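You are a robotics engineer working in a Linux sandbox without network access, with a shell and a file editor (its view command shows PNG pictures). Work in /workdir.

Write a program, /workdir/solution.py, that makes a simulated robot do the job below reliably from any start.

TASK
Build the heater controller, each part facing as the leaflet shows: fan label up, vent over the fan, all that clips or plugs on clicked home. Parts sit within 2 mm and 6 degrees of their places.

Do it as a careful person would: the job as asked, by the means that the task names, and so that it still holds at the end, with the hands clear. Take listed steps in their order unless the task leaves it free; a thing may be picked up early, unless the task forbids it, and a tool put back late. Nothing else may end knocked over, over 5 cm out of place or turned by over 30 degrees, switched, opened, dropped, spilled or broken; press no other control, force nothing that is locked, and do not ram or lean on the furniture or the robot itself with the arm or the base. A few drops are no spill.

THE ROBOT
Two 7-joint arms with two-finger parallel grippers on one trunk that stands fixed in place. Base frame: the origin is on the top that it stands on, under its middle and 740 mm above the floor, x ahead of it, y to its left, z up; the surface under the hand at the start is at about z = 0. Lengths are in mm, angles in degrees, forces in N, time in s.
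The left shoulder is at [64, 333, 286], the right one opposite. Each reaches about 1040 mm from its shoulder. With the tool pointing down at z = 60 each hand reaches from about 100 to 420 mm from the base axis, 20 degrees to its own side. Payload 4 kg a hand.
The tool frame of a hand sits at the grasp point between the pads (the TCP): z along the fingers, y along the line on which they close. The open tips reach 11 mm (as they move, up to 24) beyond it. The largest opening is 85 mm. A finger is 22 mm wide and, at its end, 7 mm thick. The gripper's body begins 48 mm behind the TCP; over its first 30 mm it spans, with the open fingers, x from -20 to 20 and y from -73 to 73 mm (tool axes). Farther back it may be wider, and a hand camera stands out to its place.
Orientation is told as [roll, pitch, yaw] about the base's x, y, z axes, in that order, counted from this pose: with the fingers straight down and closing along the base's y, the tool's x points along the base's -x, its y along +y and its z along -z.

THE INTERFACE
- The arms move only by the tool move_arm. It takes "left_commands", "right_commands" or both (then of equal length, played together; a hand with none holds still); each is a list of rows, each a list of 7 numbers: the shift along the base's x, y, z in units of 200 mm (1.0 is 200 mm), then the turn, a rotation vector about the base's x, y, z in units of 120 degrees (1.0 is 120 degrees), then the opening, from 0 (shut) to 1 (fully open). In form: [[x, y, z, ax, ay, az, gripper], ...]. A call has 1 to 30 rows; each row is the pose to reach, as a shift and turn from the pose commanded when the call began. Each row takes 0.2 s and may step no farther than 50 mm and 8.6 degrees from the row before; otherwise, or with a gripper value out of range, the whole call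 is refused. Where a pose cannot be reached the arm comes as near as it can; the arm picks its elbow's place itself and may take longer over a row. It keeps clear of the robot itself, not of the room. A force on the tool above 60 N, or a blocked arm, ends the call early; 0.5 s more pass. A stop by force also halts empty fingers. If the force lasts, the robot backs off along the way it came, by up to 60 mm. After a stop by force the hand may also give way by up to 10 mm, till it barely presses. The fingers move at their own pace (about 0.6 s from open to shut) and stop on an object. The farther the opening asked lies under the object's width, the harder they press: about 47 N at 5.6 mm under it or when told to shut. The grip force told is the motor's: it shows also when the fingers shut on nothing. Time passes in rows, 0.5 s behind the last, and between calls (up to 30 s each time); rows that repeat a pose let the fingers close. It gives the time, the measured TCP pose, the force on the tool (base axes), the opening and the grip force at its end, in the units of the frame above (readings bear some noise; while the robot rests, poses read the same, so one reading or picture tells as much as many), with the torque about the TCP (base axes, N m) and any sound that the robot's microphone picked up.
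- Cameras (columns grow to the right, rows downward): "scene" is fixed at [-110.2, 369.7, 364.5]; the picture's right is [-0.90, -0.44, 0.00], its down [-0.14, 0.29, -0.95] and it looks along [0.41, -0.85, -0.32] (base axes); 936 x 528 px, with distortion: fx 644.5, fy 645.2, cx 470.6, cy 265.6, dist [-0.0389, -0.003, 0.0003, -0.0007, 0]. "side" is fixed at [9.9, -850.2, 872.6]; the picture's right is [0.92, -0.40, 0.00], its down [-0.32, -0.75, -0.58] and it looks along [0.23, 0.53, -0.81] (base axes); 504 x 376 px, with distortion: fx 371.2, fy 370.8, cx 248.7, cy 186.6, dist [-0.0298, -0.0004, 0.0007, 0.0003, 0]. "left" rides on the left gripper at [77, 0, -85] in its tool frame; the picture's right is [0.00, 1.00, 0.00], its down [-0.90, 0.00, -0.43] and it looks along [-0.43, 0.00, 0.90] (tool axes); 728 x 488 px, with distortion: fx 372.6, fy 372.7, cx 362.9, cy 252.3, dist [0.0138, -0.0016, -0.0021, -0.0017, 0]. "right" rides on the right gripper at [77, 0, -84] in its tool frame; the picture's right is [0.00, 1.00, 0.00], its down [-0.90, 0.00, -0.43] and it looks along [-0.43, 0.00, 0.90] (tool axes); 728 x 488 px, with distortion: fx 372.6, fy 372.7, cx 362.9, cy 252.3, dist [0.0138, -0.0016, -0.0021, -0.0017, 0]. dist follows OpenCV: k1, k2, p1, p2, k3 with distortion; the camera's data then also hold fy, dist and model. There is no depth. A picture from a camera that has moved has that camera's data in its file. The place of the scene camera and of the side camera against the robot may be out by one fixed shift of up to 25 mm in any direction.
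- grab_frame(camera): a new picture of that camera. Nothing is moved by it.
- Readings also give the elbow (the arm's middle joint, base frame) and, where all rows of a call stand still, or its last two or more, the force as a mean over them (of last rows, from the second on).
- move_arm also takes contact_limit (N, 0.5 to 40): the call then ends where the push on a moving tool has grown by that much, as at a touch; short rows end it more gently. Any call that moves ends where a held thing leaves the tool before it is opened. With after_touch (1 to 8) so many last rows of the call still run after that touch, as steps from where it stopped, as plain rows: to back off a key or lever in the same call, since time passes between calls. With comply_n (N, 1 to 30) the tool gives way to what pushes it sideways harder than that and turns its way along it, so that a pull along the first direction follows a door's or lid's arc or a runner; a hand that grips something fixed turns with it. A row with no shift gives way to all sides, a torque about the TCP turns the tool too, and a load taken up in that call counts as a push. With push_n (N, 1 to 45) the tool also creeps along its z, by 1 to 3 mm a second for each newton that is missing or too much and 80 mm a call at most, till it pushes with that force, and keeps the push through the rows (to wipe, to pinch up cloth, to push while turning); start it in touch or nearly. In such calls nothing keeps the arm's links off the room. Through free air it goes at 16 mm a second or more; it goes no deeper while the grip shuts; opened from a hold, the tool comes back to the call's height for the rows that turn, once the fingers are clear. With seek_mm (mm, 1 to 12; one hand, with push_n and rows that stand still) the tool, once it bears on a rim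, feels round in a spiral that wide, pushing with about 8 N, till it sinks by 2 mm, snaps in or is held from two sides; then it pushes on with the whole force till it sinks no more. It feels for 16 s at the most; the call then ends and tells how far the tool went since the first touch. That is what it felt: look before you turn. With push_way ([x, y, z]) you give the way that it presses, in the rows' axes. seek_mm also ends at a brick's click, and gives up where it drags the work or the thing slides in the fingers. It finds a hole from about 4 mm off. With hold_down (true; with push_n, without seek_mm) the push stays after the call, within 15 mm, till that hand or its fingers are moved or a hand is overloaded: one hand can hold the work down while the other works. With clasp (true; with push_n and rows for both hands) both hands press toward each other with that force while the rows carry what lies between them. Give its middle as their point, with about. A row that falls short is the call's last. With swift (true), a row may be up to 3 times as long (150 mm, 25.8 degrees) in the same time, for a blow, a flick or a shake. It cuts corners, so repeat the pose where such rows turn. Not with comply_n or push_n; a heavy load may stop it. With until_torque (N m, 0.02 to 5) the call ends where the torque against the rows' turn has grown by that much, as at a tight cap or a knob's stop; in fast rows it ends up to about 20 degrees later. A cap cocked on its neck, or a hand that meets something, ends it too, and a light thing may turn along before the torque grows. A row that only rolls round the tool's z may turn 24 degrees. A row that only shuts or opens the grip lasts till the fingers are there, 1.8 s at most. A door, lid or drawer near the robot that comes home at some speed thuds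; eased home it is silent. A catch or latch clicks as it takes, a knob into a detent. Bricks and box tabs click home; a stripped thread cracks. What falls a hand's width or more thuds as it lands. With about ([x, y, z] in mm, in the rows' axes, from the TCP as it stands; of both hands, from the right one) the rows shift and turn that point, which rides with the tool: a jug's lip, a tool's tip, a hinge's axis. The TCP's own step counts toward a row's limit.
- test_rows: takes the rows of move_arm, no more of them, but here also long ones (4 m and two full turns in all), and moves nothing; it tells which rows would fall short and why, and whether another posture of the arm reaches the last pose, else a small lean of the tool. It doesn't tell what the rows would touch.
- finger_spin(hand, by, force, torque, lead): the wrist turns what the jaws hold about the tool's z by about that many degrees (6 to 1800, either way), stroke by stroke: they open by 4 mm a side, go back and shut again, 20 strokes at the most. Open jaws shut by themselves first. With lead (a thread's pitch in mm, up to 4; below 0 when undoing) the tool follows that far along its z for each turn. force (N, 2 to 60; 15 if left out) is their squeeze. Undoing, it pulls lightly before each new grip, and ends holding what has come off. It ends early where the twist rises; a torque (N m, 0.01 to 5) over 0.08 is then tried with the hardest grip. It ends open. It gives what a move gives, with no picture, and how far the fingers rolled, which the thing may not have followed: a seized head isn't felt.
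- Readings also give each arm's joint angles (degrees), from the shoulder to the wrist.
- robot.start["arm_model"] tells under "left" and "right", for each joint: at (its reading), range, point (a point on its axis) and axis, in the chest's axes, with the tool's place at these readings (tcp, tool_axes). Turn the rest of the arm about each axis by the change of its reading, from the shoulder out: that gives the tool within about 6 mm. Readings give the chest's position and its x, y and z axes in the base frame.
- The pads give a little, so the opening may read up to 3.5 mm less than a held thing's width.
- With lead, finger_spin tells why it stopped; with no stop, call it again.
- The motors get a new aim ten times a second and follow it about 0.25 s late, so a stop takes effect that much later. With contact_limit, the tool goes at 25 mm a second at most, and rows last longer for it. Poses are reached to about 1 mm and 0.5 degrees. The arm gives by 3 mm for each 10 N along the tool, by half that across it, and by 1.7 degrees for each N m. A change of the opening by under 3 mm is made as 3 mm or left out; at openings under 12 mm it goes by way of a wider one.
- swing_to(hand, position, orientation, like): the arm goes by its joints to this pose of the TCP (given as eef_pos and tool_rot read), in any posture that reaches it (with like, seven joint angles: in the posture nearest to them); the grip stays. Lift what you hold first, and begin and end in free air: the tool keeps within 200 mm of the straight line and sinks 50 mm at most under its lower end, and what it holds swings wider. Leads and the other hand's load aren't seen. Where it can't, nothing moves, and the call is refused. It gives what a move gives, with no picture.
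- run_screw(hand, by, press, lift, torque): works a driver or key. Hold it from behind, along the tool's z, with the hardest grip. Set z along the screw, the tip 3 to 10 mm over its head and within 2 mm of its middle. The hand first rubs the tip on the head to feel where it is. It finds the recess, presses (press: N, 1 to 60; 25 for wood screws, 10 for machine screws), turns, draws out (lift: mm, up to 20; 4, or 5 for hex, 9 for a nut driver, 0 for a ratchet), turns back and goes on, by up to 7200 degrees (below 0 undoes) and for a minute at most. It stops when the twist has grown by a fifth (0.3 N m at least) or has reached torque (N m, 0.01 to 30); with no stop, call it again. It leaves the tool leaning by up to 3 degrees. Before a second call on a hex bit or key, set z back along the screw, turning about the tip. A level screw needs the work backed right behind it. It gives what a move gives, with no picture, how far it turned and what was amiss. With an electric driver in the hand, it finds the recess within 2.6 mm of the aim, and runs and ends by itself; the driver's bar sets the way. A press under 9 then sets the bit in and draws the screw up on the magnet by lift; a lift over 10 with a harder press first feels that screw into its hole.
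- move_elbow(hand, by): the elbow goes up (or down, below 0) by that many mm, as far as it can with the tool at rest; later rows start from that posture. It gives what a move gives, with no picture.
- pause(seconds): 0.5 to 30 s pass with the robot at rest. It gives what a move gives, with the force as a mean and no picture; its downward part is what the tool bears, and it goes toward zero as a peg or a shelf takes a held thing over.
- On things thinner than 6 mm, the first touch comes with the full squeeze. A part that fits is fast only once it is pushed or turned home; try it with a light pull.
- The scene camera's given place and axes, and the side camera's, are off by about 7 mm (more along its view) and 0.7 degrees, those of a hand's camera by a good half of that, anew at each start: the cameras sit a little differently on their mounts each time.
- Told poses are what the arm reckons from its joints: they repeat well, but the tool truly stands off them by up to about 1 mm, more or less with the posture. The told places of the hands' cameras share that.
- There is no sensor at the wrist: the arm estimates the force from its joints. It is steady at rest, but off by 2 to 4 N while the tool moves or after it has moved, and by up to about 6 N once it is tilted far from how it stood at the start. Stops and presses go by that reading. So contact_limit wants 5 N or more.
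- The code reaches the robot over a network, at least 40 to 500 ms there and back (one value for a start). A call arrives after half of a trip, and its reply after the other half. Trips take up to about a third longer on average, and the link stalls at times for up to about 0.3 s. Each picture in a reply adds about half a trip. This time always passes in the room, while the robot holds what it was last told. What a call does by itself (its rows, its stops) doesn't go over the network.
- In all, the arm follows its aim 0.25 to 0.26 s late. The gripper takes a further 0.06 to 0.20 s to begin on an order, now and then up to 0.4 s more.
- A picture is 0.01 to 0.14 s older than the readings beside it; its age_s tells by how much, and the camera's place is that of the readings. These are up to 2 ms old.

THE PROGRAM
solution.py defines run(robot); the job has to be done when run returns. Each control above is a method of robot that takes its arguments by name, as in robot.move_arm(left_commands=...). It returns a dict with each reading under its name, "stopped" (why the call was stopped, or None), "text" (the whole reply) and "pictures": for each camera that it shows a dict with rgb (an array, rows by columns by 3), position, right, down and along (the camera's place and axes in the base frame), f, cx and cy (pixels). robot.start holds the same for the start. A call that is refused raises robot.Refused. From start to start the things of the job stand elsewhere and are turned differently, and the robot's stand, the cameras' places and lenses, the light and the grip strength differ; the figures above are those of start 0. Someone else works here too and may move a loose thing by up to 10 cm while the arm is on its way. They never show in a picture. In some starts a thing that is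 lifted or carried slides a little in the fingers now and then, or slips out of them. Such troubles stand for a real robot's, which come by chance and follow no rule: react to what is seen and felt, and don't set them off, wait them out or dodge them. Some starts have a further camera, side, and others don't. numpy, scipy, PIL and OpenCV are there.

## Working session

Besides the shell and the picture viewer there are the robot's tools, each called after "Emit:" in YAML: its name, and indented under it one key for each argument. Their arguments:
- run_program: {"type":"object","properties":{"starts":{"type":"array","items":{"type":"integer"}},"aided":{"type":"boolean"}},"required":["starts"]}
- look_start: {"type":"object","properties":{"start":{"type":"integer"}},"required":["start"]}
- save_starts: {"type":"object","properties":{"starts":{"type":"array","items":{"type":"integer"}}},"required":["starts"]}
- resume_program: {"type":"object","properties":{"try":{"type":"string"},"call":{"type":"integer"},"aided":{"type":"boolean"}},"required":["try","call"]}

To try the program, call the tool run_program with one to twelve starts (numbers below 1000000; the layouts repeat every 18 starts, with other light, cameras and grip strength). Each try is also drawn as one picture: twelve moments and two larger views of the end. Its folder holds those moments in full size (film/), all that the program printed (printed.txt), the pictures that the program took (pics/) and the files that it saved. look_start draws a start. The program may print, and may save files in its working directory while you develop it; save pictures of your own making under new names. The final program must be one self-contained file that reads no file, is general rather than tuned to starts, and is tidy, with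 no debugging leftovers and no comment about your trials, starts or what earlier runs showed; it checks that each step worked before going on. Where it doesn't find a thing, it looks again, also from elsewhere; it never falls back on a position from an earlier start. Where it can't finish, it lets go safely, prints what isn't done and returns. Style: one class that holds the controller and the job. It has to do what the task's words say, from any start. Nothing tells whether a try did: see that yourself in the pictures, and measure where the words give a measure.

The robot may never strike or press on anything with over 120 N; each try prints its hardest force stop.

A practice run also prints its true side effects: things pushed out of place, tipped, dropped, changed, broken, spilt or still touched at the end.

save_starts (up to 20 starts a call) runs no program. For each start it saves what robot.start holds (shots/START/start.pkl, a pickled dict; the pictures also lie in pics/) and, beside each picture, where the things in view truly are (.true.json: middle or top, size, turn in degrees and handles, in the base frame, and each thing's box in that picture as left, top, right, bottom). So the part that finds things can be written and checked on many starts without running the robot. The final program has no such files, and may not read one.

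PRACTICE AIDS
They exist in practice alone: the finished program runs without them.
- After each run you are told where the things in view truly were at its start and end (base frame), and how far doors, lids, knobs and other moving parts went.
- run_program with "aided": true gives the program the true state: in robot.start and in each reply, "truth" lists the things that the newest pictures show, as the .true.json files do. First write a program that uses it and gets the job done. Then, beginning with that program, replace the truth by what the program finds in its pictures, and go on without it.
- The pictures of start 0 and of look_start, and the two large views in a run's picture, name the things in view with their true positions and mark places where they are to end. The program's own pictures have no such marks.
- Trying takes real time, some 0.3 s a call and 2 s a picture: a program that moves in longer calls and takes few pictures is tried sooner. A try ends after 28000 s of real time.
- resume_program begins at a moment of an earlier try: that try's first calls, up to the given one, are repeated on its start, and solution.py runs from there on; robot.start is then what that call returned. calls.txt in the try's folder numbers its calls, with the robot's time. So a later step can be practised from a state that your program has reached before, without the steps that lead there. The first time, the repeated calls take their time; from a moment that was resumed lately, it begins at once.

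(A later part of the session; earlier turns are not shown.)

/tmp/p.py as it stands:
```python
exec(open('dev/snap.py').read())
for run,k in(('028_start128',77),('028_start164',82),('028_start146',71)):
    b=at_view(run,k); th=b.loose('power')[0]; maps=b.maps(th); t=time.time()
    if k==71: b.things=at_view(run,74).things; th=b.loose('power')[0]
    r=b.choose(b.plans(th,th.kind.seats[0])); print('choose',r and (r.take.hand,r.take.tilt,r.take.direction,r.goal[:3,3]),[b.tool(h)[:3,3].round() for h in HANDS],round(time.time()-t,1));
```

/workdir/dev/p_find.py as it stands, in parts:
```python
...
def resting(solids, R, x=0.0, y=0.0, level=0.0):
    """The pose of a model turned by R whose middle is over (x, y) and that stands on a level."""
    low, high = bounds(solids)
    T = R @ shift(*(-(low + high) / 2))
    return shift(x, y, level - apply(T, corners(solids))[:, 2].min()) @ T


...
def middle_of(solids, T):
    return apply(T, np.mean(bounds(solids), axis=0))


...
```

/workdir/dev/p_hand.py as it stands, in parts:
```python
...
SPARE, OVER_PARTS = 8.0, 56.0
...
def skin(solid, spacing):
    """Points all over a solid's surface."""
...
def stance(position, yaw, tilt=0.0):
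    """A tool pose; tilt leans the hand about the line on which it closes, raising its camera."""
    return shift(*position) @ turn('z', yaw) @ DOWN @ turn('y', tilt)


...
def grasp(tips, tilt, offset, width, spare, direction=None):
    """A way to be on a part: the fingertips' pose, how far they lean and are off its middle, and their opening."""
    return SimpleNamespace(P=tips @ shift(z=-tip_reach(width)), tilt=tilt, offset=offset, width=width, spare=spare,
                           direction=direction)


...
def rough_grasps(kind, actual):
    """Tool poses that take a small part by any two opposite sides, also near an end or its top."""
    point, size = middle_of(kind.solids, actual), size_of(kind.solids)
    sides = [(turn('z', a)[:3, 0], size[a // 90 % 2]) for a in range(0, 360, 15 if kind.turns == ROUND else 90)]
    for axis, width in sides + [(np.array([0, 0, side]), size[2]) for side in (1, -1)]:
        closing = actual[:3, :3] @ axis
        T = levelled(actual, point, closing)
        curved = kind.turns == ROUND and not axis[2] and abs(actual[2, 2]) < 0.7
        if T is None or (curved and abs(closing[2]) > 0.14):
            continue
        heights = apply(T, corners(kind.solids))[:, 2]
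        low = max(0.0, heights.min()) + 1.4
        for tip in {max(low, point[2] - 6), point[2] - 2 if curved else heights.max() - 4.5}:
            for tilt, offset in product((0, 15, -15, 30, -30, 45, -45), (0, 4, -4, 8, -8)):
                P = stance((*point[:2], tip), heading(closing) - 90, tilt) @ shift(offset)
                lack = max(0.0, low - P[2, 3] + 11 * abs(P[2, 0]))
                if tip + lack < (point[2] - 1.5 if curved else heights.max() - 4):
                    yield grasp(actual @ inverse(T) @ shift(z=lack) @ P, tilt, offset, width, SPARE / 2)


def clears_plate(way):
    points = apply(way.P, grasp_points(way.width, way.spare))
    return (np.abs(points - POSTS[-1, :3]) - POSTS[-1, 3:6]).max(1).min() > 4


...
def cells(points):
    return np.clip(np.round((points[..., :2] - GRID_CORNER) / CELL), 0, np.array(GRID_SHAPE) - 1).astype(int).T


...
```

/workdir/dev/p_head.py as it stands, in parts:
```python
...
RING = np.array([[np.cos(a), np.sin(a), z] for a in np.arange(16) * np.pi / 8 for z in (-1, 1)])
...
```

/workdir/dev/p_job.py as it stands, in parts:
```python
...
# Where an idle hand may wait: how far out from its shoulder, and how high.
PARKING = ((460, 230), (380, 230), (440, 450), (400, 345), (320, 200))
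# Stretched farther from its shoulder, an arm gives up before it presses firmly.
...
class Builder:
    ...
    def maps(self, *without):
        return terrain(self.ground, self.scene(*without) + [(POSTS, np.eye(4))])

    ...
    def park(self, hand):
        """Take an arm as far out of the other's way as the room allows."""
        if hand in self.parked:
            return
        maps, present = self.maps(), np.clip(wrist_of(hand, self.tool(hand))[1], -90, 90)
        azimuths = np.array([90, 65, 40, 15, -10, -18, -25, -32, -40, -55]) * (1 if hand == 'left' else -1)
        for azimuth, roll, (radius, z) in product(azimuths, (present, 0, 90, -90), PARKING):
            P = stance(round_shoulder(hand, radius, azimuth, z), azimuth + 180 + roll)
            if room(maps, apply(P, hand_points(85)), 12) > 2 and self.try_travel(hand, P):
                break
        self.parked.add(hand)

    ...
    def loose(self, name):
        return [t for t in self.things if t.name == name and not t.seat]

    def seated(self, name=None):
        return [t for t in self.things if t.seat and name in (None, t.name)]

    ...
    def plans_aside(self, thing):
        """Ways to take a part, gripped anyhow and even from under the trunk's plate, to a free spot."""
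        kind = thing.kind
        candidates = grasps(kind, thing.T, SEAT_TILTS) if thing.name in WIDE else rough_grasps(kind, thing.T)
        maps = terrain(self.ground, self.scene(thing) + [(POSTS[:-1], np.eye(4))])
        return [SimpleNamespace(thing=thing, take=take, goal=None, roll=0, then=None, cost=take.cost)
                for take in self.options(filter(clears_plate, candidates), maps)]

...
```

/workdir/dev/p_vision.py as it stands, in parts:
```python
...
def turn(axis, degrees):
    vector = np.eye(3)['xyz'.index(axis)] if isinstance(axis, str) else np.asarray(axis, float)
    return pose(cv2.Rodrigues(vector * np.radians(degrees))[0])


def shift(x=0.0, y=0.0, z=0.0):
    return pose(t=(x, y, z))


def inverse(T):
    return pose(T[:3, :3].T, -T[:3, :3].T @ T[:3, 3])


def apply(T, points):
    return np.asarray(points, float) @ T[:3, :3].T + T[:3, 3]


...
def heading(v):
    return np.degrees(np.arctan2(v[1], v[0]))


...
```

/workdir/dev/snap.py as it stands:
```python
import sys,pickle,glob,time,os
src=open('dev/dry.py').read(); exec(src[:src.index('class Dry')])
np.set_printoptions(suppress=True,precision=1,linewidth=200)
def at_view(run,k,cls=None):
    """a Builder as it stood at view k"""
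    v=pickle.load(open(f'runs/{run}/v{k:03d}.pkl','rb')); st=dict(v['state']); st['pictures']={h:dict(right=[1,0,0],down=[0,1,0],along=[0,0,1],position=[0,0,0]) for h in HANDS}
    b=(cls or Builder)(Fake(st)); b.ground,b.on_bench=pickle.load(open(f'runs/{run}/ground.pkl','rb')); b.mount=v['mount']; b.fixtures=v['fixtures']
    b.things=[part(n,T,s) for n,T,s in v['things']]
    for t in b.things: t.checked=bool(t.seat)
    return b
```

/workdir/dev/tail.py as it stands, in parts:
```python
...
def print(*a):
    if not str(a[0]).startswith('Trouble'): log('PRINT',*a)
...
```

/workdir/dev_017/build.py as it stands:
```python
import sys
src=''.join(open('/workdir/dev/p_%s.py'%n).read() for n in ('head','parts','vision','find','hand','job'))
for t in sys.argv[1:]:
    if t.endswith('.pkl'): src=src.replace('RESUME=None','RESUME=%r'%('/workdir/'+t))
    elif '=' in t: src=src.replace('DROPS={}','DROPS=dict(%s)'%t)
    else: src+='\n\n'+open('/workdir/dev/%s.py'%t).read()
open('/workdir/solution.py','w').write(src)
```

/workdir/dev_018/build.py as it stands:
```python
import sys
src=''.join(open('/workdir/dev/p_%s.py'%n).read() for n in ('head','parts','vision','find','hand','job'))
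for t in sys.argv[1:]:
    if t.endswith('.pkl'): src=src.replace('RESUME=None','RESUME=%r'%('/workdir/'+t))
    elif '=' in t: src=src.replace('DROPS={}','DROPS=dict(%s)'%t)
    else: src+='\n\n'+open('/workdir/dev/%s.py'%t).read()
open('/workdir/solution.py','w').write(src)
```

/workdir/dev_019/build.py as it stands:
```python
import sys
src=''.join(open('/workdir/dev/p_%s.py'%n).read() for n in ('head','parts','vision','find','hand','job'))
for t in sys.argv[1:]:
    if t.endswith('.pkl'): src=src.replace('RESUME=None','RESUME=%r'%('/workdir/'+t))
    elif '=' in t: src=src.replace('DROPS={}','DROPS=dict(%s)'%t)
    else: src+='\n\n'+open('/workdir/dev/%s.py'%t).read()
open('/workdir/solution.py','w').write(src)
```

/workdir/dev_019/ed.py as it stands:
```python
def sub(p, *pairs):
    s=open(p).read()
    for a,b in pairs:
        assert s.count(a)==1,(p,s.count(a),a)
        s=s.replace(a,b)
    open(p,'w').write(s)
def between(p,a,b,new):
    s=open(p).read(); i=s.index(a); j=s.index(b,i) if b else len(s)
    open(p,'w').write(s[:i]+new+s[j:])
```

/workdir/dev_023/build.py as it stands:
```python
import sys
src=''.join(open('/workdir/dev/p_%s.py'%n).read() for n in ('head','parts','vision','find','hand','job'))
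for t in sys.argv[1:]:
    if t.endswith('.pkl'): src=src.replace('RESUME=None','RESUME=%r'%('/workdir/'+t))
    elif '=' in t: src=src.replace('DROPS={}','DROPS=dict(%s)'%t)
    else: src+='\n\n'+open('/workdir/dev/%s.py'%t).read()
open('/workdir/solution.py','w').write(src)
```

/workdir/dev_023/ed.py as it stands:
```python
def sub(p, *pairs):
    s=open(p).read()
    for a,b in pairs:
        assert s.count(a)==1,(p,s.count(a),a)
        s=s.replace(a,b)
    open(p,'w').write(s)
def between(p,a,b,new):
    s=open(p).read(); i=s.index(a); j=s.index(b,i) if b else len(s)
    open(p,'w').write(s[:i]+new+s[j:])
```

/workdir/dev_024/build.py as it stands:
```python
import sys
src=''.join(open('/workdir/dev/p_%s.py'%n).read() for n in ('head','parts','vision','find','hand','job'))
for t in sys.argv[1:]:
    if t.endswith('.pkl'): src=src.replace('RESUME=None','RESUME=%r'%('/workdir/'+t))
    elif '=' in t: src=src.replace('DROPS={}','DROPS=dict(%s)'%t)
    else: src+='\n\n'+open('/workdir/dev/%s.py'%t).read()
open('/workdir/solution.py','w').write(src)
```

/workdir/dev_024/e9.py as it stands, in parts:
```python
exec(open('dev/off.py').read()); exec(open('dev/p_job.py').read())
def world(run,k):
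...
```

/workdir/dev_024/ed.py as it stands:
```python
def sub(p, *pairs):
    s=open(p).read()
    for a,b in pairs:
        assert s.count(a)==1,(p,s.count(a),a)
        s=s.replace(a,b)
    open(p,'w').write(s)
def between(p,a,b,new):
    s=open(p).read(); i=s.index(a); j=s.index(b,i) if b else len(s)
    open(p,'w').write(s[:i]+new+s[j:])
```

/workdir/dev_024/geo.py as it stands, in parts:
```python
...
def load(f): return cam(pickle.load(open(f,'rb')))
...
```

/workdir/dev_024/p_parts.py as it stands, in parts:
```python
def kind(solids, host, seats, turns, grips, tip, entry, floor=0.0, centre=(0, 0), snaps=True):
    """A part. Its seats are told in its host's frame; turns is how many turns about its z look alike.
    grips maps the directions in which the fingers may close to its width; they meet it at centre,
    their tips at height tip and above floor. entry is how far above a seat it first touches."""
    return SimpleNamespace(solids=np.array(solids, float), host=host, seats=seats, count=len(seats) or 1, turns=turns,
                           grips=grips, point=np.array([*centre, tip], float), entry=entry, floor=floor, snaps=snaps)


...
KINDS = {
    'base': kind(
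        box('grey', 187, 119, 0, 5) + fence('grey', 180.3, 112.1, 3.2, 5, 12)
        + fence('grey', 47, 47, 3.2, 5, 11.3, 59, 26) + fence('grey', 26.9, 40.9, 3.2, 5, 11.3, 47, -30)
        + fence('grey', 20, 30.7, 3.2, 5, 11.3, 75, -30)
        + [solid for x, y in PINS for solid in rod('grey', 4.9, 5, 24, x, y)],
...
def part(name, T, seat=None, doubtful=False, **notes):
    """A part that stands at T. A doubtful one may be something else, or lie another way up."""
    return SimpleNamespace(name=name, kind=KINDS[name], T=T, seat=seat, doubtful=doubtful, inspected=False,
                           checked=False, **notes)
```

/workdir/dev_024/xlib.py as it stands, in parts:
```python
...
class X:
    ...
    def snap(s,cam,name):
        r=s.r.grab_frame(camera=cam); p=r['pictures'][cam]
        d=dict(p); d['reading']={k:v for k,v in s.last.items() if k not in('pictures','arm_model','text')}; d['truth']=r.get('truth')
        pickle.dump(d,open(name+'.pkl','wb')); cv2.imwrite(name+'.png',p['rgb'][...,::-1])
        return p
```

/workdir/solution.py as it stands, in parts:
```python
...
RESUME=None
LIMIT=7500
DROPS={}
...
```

```bash
cd /workdir && rm -rf dev_028 && cp -r dev dev_028 && python3 - <<'E'
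exec(open('dev/ed.py').read())
sub('dev/p_job.py',("PARKING = ((460, 230), (380, 230), (440, 450), (400, 345), (320, 200))","PARKING = ((460, 230), (380, 230), (480, 450), (420, 450), (400, 345), (320, 200))"),
("for azimuth, roll, (radius, z) in product(azimuths, (present, 0, 90, -90), PARKING):","for azimuth, (radius, z), roll in product(azimuths, PARKING, (present, 0, 90, -90)):"))
E
time python3 /tmp/p.py; cat > /tmp/p4.py <<'E'
exec(open('dev/snap.py').read())
b=at_view('028_start77',26)
base=b.seated('base')[0]
for t in b.things:
    if t.name in('spacer',): print(t.name,t.seat,apply(inverse(base.T),middle_of(t.kind.solids,t.T)),(inverse(base.T)@t.T)[:3,2])
print(base.T)
E
python3 /tmp/p4.py; sed -n 1,45p runs/028_start77/log.txt | cut -c1-260
```

```text
choose ('left', 0, 0, array([392.2, 140.2,  34.3])) [array([ 60., 790., 230.]), array([ 441., -153.,  450.])] 0.7
choose ('left', 0, 0, array([392.2, 140.2,  34.3])) [array([ 60., 791., 230.]), array([467., -76., 450.])] 0.5
choose ('left', 0, 0, array([392.2, 140.2,  34.3])) [array([326., 530., 105.]), array([ 423., -161.,  345.])] 0.5
spacer None [ 15.6 129.2   4.8] [0. 0. 1.]
spacer None [-402.    21.4    4.8] [0. 0. 1.]
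spacer (-73, 21, 5) [-73.  21.  10.] [0. 0. 1.]
spacer None [-71.2 -32.2  10.7] [ 0.8 -0.6  0. ]
[[   0.1    1.     0.   353.3]
 [  -1.     0.1    0.  -478.5]
 [   0.     0.     1.     0.2]
 [   0.     0.     0.     1. ]]
  runners-up 
  runners-up 
survey bas0.84 spa0.68 spa0.65 spa0.63 spa0.63 boa0.66 cli0.88 cli0.84 cli0.82 cli0.82 rel0.74 rel0.74 rad0.66 plu0.75 fan0.83 sen0.72 pow0.77 hoo0.80 dis0.78 kno0.87 kno0.86
{'left': array([ 0.81, -2.68, -1.39, -0.26,  0.36,  0.17]), 'right': array([ 3.36, -1.39,  3.1 ,  0.21, -0.07,  0.1 ])}
== spacer #38 t=49.6 real=510
   elbow left t=84.1 [30.6, 18.2, 28.1, 80.6, -8.7, 83.5, -123.9]
   elbow left t=91.2 [-70.2, 25.9, 29.6, 90.6, -13.7, 67.1, -77.5]
 PLAN #45 spacer right dir=210 tilt=0 cost=0.6 direct spin 60 [ 447. -226.   28.] -> [ 367. -404.   33.]
   elbow right t=99.3 [30.9, 33.2, 22.6, 114.3, -21.0, 36.5, -54.4]
  v13 refit spacer s=0.74 d [ 0.63 -1.18  0.  ] 0.0 z 0.05
  v14 held spacer slide=-0.0 q=0.47 gap 12.0
  v14 refit assembly s=0.71 d [0.79 0.01 0.29] 0.05 z 0.29
  push [ 0.22 -0.12] 18.7:0 16.6:0 14.4:0 6.4:1 -0.3:2 -0.3:8 -0.3:14 | left [-0.18 -0.42 -0.34] [ 0.  1. -0.] 
  v15 refit assembly s=0.72 d [-0.01  0.03  0.12] -0.06 z 0.41
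  v15 seated spacer q=0.82 a=0.81 [-0.15 -0.34  0.  ] 0.0
== spacer #76 t=131.5 real=574
 PLAN #77 spacer right dir=240 tilt=0 cost=0.6 direct spin 30 [ 335. -159.   28.] -> [ 326. -408.   33.]
  v16 refit spacer s=0.73 d [0.79 0.63 0.  ] 0.0 z 0.05
  v17 held spacer slide=0.4 q=0.54 gap 12.0
  v17 refit assembly s=0.76 d [ 0.08  0.34 -0.17] 0.04 z 0.24
  push [-0.16 -0.29] 19.6:1 17.7:3 14.6:0 6.8:0 6.9:22 | left [0.24 0.01 6.91] [ 1. -1.  0.] 
  TROUBLE it is no longer in the fingers
  v19 NOTICED spacer 0.56 [ 327. -417.   26.] up [ 0.8 -0.6 -0.1]
  v22 INSPECT spacer 0.65 views 3 [ 317. -406.   11.] up [ 1.   -0.    0.03] was [ 0.8 -0.6 -0.1]
  UNTWIST left [-70.3, 25.7, 29.7, 90.9, -13.6, 67.1, -76.9] [-88.0, 16.1, 3.0, 79.5, -0.9, 84.4, 1.0]
  UNTWIST right [-76.9, 25.0, 20.1, 90.2, -9.5, 66.7, 99.1] [-87.9, 16.1, 3.4, 79.5, -1.0, 84.4, 1.0]
   elbow right t=219.4 [-29.9, 20.9, -23.0, 134.5, 18.6, 27.1, 51.6]
  v25 INSPECT spacer 0.72 views 3 [ 317. -406.   11.] up [1. 0. 0.] was [ 1. -0.  0.]
  TROUBLE there is no way to take it there
   elbow right t=240.1 [-71.5, 25.5, 27.4, 90.9, -12.2, 66.7, -64.2]
  UNTWIST left [-89.2, 24.2, 1.5, 90.1, -0.7, 65.6, 0.9] [-88.0, 16.0, 3.0, 79.6, -0.8, 84.3, 1.0]
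  UNTWIST right [-71.5, 25.4, 27.5, 90.9, -12.2, 66.7, -64.2] [-89.1, 16.1, 1.5, 79.5, -0.4, 84.4, 0.4]
   elbow right t=260.9 [-32.0, 21.4, -25.1, 134.0, 18.8, 27.8, 52.0]
  v28 INSPECT spacer 0.71 views 3 [ 317. -406.   11.] up [ 1. -0.  0.] was [1. 0. 0.]
  TROUBLE there is no way to take it there
   elbow right t=281.7 [-72.0, 25.5, 26.8, 90.6, -12.3, 66.9, -65.0]
  UNTWIST left [-89.4, 24.2, 1.2, 90.2, -0.6, 65.6, 0.7] [-88.2, 16.0, 2.6, 79.6, -0.7, 84.3, 0.9]
  UNTWIST right [-72.0, 25.5, 26.9, 90.6, -12.4, 66.9, -65.0] [-89.5, 16.2, 0.9, 79.3, -0.2, 84.7, 0.2]
   elbow right t=302.6 [-30.4, 21.0, -23.3, 134.4, 18.1, 27.1, 52.3]
  v31 INSPECT spacer 0.71 views 3 [ 312. -415.   11.] up [ 1.  0. -0.] was [ 1. -0.  0.]
  TROUBLE there is no way to take it there
   elbow right t=323.1 [-71.7, 25.7, 27.3, 90.4, -12.4, 67.4, -64.2]
  UNTWIST left [-89.3, 24.3, 1.3, 90.0, -0.6, 65.7, 0.8] [-88.2, 16.0, 2.7, 79.7, -0.8, 84.2, 1.0]
  UNTWIST right [-71.6, 25.7, 27.4, 90.4, -12.4, 67.4, -64.2] [-87.9, 16.0, 3.0, 79.7, -0.7, 84.2, 0.9]
   elbow right t=343.9 [-30.0, 20.9, -23.1, 134.4, 18.5, 27.1, 51.7]
real	0m2.604s
user	0m2.083s
sys	0m0.129s
```

```bash
cd /workdir && ls runs/028_start77/o02* runs/028_start77/o03*; cat dev/t.py; python3 dev/t.py 3 runs/028_start77/o02[0-5]_insp.png
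```

```text
runs/028_start77/o020_insp.png
runs/028_start77/o021_insp.png
runs/028_start77/o022_insp.png
runs/028_start77/o023_insp.png
runs/028_start77/o024_insp.png
runs/028_start77/o025_insp.png
runs/028_start77/o026_insp.png
runs/028_start77/o027_insp.png
runs/028_start77/o028_insp.png
runs/028_start77/o029_insp.png
runs/028_start77/o030_insp.png
runs/028_start77/o031_insp.png
runs/028_start77/o032_insp.png
runs/028_start77/o033_insp.png
runs/028_start77/o034_insp.png
runs/028_start77/o035_insp.png
runs/028_start77/o036_insp.png
runs/028_start77/o037_insp.png
import sys,glob,cv2,numpy as np
fs=[f for a in sys.argv[2:] for f in sorted(glob.glob(a))]
ims=[cv2.imread(f) for f in fs]
for f,i in zip(fs,ims): cv2.putText(i,f.split('/')[-1][:22],(3,12),0,.42,(255,255,255),1,cv2.LINE_AA)
cols=int(sys.argv[1]); h=max(i.shape[0] for i in ims);w=max(i.shape[1] for i in ims)
W=np.zeros((h*((len(ims)+cols-1)//cols),w*cols,3),np.uint8)
for k,i in enumerate(ims): W[k//cols*h:k//cols*h+i.shape[0],k%cols*w:k%cols*w+i.shape[1]]=i
cv2.imwrite('/tmp/a.png',W); print(W.shape)
(840, 1200, 3)
```

View /tmp/a.png

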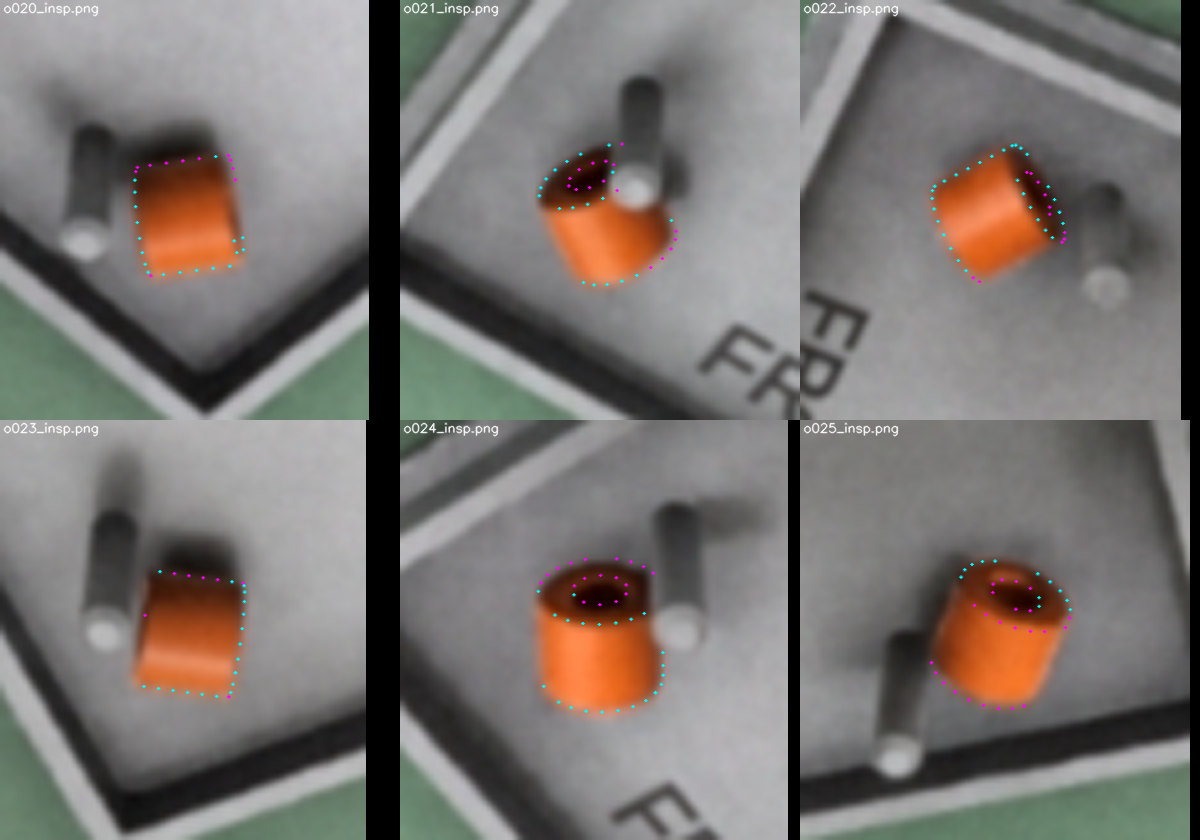

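```bash
cd /workdir && cat > dev/boxed.py <<'E'
exec(open('dev/snap.py').read())
def stage(b,name):
    base=b.seated('base')[0]; b.things=[base]
    for n,k in KINDS.items():
        for seat in k.seats:
            if n==name and seat==k.seats[-1]: return
            t=part(n,b.seated(k.host)[0].T@shift(*seat),seat); b.things.append(t)
def drop(b,name,rng,maps,near=True):
    k=KINDS[name]; seat=b.seated(k.host)[0].T@shift(*k.seats[-1])
    while True:
        R=[np.eye(4),turn('x',90),turn('y',90),turn('x',180)][rng.integers(4)]
        xy=seat[:2,3]+rng.normal(0,16,2)
        T=resting(k.solids,turn('z',rng.uniform(0,360))@R,*xy)
        pts=apply(T,np.concatenate([skin(s,1.5) for s in k.solids[:2]])); i,j=cells(pts); h=maps[0][i,j]
        lift=(h-pts[:,2]).max(); c=middle_of(k.solids,T); ci,cj=cells(c+RING[::4]*(2.5,2.5,0))
        if maps[0][ci,cj].min()>lift-.3 and lift>1: return shift(z=lift)@T
if __name__=='__main__':
    b=at_view('028_start77',26)
    print('77:',len(b.plans_aside(b.loose('spacer')[-1])))
    rng=np.random.default_rng(0)
    for name in ('spacer','clip','relay','radio','plug','sensor','power','knob'):
        stage(b,name); maps=b.maps(); bad=[]; N=30
        for _ in range(N):
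            t=part(name,drop(b,name,rng,maps)); b.things.append(t)
            if not b.plans_aside(t): bad.append((apply(inverse(b.things[0].T),middle_of(t.kind.solids,t.T)).round().tolist(),int(round(t.T[2,2]))))
            b.things.pop()
        print(name,len(bad),'/',N,bad[:5])
E
time python3 dev/boxed.py
```

```text
77: 0
spacer 4 / 30 [([25.0, -33.0, 10.0], -1), ([17.0, -44.0, 11.0], 0), ([21.0, -12.0, 10.0], 1), ([25.0, -42.0, 11.0], 0)]
clip 3 / 30 [([18.0, -41.0, 11.0], 0), ([17.0, -36.0, 11.0], 1), ([24.0, -45.0, 11.0], -1)]
relay 0 / 30 []
radio 0 / 30 []
plug 0 / 30 []
sensor 0 / 30 []
power 0 / 30 []
knob 0 / 30 []
real	0m58.833s
user	0m56.847s
sys	0m0.378s
```

```bash
cd /workdir && python3 - <<'E'
exec(open('dev/ed.py').read())
sub('dev/p_hand.py',("(0, 4, -4, 8, -8)","(0, 4, -4, 8, -8, 10, -10)"))
E
sed -i "s/for name in ('spacer','clip','relay','radio','plug','sensor','power','knob'):/for name in ('spacer','clip'):/; s/N=30/N=60/" dev/boxed.py; time python3 dev/boxed.py
```

```text
77: 3
spacer 0 / 60 []
clip 8 / 60 [([18.0, -41.0, 11.0], 0), ([24.0, -45.0, 11.0], -1), ([6.0, -40.0, 11.0], 0), ([12.0, -37.0, 11.0], 0), ([18.0, -36.0, 11.0], 0)]
real	0m57.319s
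user	0m54.617s
sys	0m0.237s
```

```bash
cd /workdir && python3 - <<'E'
exec(open('dev/ed.py').read())
sub('dev/p_hand.py',("point[2] - 2 if curved else heights.max() - 4.5}","point[2] - 2 if curved else heights.max() - 3.5}"),("if curved else heights.max() - 4):","if curved else heights.max() - 3):"))
E
sed -i "s/for name in ('spacer','clip'):/for name in ('clip',):/; s/N=60/N=100/; s/int(round(t.T\[2,2\]))))/int(round(t.T[2,2])),round(heading((inverse(b.things[0].T)@t.T)[:3,2]))))/; s/bad\[:5\]/bad/" dev/boxed.py; time python3 dev/boxed.py
```

```text
77: 5
clip 7 / 100 [([18.0, -41.0, 11.0], 0, 91), ([6.0, -40.0, 11.0], 0, -128), ([12.0, -37.0, 11.0], 0, -141), ([18.0, -36.0, 11.0], 0, -98), ([11.0, -39.0, 11.0], 0, 109), ([5.0, -38.0, 11.0], 0, 46), ([22.0, 1.0, 23.0], 0, -65)]
real	0m55.856s
user	0m53.128s
sys	0m0.310s
```

```bash
cd /workdir && python3 - <<'E'
exec(open('dev/ed.py').read())
s=open('dev/p_hand.py').read()
i=s.index("        for tip in {max(low"); j=s.index("def clears_plate")
s=s[:i]+'''        highest = point[2] + 1.8 if curved else heights.max() - 3.2
        for tip in {max(low, point[2] - 6), point[2] - 2, highest - 0.3}:
            for tilt, offset in product((0, 15, -15, 30, -30, 45, -45), (0, 4, -4, 8, -8, 10, -10)):
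                P = stance((*point[:2], tip), heading(closing) - 90, tilt) @ shift(offset)
                lack = max(0.0, low - P[2, 3] + 11 * abs(P[2, 0]))
                off_middle = abs(offset) + 5 * max(0.0, tip + lack - point[2] + 1)
                if tip + lack < highest:
                    yield grasp(actual @ inverse(T) @ shift(z=lack) @ P, tilt, off_middle, width, SPARE / 2)


'''+s[j:]
open('dev/p_hand.py','w').write(s)
E
time python3 dev/boxed.py
```

```text
77: 7
clip 2 / 100 [([12.0, -37.0, 11.0], 0, -141), ([5.0, -38.0, 11.0], 0, 46)]
real	1m27.081s
user	1m19.991s
sys	0m0.326s
```

```bash
cd /workdir && (python3 dev/dry.py 0 3 > /tmp/d1.txt 2>&1 &  python3 dev/dry.py 8 10 > /tmp/d2.txt 2>&1; wait); cat /tmp/d1.txt /tmp/d2.txt | cut -c1-900; sed -n 92,112p runs/028_start77/calls.txt | cut -c1-150; cat dev/build.py
```

```text
0: [l90] spa:r(1) [r-90] spa:l(2) spa:l18(4) spa:l18(4) [l90] boa:r(1) cli:r(0) cli:r-6(2) cli:r-12(3) cli:r-32(6) [r-90] rel:l>0(11) rel:l-39>90(7) [l90] rel:r(1) rel:r>0(12) rel:r-39>90(8) rel:r(1) rad:r(1) plu:r-45>90(8) plu:r(1) fan:r(0) sen:r-18(3) pow:r(1) hoo:r(0) dis:r(1) kno:r-6(2) kno:r-12(2)  sim 455 real 16
3: [l90] spa:r(1) spa:r(1) [r-90] spa:l-12(3) spa:l-6(2) boa:l-6(2) cli:l(1) cli:l(0) [l90] cli:r(1) cli:r(1) [r-90] rel:l-45>90(8) rel:l(0) rel:l>0(11) rel:l-45>90(8) rel:l(2) rad:l-6(4) [l90] plu:r-39>90(8) plu:r(1) fan:r(0) sen:r(0) [r-90] pow:l-12(5) [l90] hoo:r(1) dis:r(0) kno:r(0) kno:r-6(1)  sim 491 real 25
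8: [l90] spa:r(0) [r18] spa:l(1) spa:l(1) spa:l(1) boa:l(0) cli:l(0) cli:l(1) cli:l(1) cli:l(0) rel:l-45>90(7) rel:l(0) rel:l-39>90(8) rel:l6(2) [l90] rad:r(2) plu:r45>-90(8) plu:r(2) fan:r(0) sen:r(0) pow:r(0) hoo:r(1) [r18] dis:l(1) [l90] kno:r(1) kno:r(0)  sim 413 real 18
10: [l90] spa:r-6(3) spa:r-12(3) [r-90] spa:l(1) spa:l6(2) [l90] boa:r(1) cli:r-6(2) cli:r(0) [r-90] cli:l(1) cli:l18(4) rel:l45>-90(7) [l90] rel:r(1) rel:r-45>90(8) rel:r(1) rad:r51>0(8) rad:r(1) plu:r45>-90(8) plu:r(2) fan:r-32(6) sen:r(0) pow:r(0) hoo:r(1) dis:r(1) kno:r(1) kno:r-18(3)  sim 467 real 17
92 152.6 s grab_frame
93 154.0 s move_arm
94 155.3 s move_arm
95 156.3 s move_arm
96 157.2 s move_arm
97 158.1 s move_arm
98 159.0 s move_arm
99 159.9 s move_arm
100 161.0 s move_arm
101 162.0 s move_arm
102 163.2 s pause
103 163.4 s grab_frame
104 165.1 s move_arm
105 166.2 s move_arm
106 166.5 s test_rows
107 168.6 s move_arm
108 169.8 s pause
109 170.0 s grab_frame
110 171.4 s test_rows
111 172.8 s move_arm
112 174.0 s pause
import sys,re
src=''.join(open('/workdir/dev/p_%s.py'%n).read() for n in ('head','parts','vision','find','hand','job'))
if not sys.argv[1:]:
    src=src.replace("    def trace(self, *_):\n        pass\n\n","")
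    src=re.sub(r'^ *self\.trace\(.*\)\n','',src,flags=re.M)
    assert 'trace' not in src
for t in sys.argv[1:]:
    if t.endswith('.pkl'): src=src.replace('RESUME=None','RESUME=%r'%('/workdir/'+t))
    elif '=' in t: src=src.replace('DROPS={}','DROPS=dict(%s)'%t)
    else: src+='\n\n'+open('/workdir/dev/%s.py'%t).read()
open('/workdir/solution.py','w').write(src)
```

```bash
cd /workdir && python3 - <<'E'
import pickle,numpy as np
d=pickle.load(open('runs/028_start77/s0076.pkl','rb'))
d['things']=[t for t in d['things'] if not(t.name=='spacer' and np.linalg.norm(t.T[:2,3]-(335,-159))<10)]
d['last_seen']['spacer']=np.array([326.,-408,40]); print(len(d['things']))
pickle.dump(d,open('runs/028_start77/s0103.pkl','wb'))
E
python3 dev/build.py tail runs/028_start77/s0103.pkl && sed -i 's/^LIMIT=7500/LIMIT=500/' solution.py
```

```text
20
```

Emit:
resume_program:
  try: "028_start77"
  call: 103

```text
start 77: the program ran to its end; ended at 504 s after 263 calls; force stops 0; side effects: none; picture: runs/029_start77/film.png
truly, at the start (base frame, mm): controller base middle [353.0, -479.0, 13.0], turned -85.0 degrees; controller board middle [279.0, -267.0, 17.0], turned -92.0 degrees; cooling fan middle [136.0, -440.0, 10.0], turned 76.0 degrees; power module middle [204.0, -483.0, 11.0], turned 112.0 degrees; humidity sensor middle [120.0, -712.0, 12.0], turned 67.0 degrees; board spacer middle [341.0, -76.0, 5.0], turned 69.0 degrees; board spacer middle [336.0, -159.0, 5.0], turned -44.0 degrees; board spacer middle [448.0, -227.0, 5.0], turned 107.0 degrees; board spacer middle [484.0, -483.0, 5.0], turned 92.0 degrees; board clip middle [228.0, -536.0, 6.0], turned 13.0 degrees; board clip middle [170.0, -186.0, 6.0], turned -87.0 degrees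; board clip middle [377.0, -276.0, 6.0], turned -74.0 degrees; board clip middle [171.0, -294.0, 6.0], turned 174.0 degrees; relay middle [188.0, -544.0, 8.0], turned 25.0 degrees; relay middle [409.0, -606.0, 8.0], turned -159.0 degrees; radio module middle [386.0, -329.0, 9.0], turned 176.0 degrees
truly, at the end (base frame, mm): controller base middle [356.0, -476.0, 13.0], turned -84.0 degrees; controller board middle [353.0, -448.0, 19.0], turned -84.0 degrees; cooling fan middle [136.0, -440.0, 10.0], turned 76.0 degrees; power module middle [204.0, -483.0, 11.0], turned 112.0 degrees; humidity sensor middle [120.0, -712.0, 12.0], turned 67.0 degrees; board spacer middle [379.0, -491.0, 10.0], turned 0.0 degrees; board spacer middle [328.0, -405.0, 10.0], turned -88.0 degrees; board spacer middle [370.0, -401.0, 10.0], turned 75.0 degrees; board spacer middle [337.0, -495.0, 10.0], turned 169.0 degrees; board clip middle [285.0, -597.0, 6.0], turned 13.0 degrees; board clip middle [170.0, -186.0, 6.0], turned -87.0 degrees; board clip middle [370.0, -401.0, 23.0], turned -99.0 degrees; board clip middle [171.0, -294.0, 6.0], turned 174.0 degrees; relay middle [188.0, -544.0, 8.0], turned 25.0 degrees; relay middle [409.0, -606.0, 8.0], turned -159.0 degrees; radio module middle [386.0, -329.0, 9.0], turned 176.0 degrees
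```

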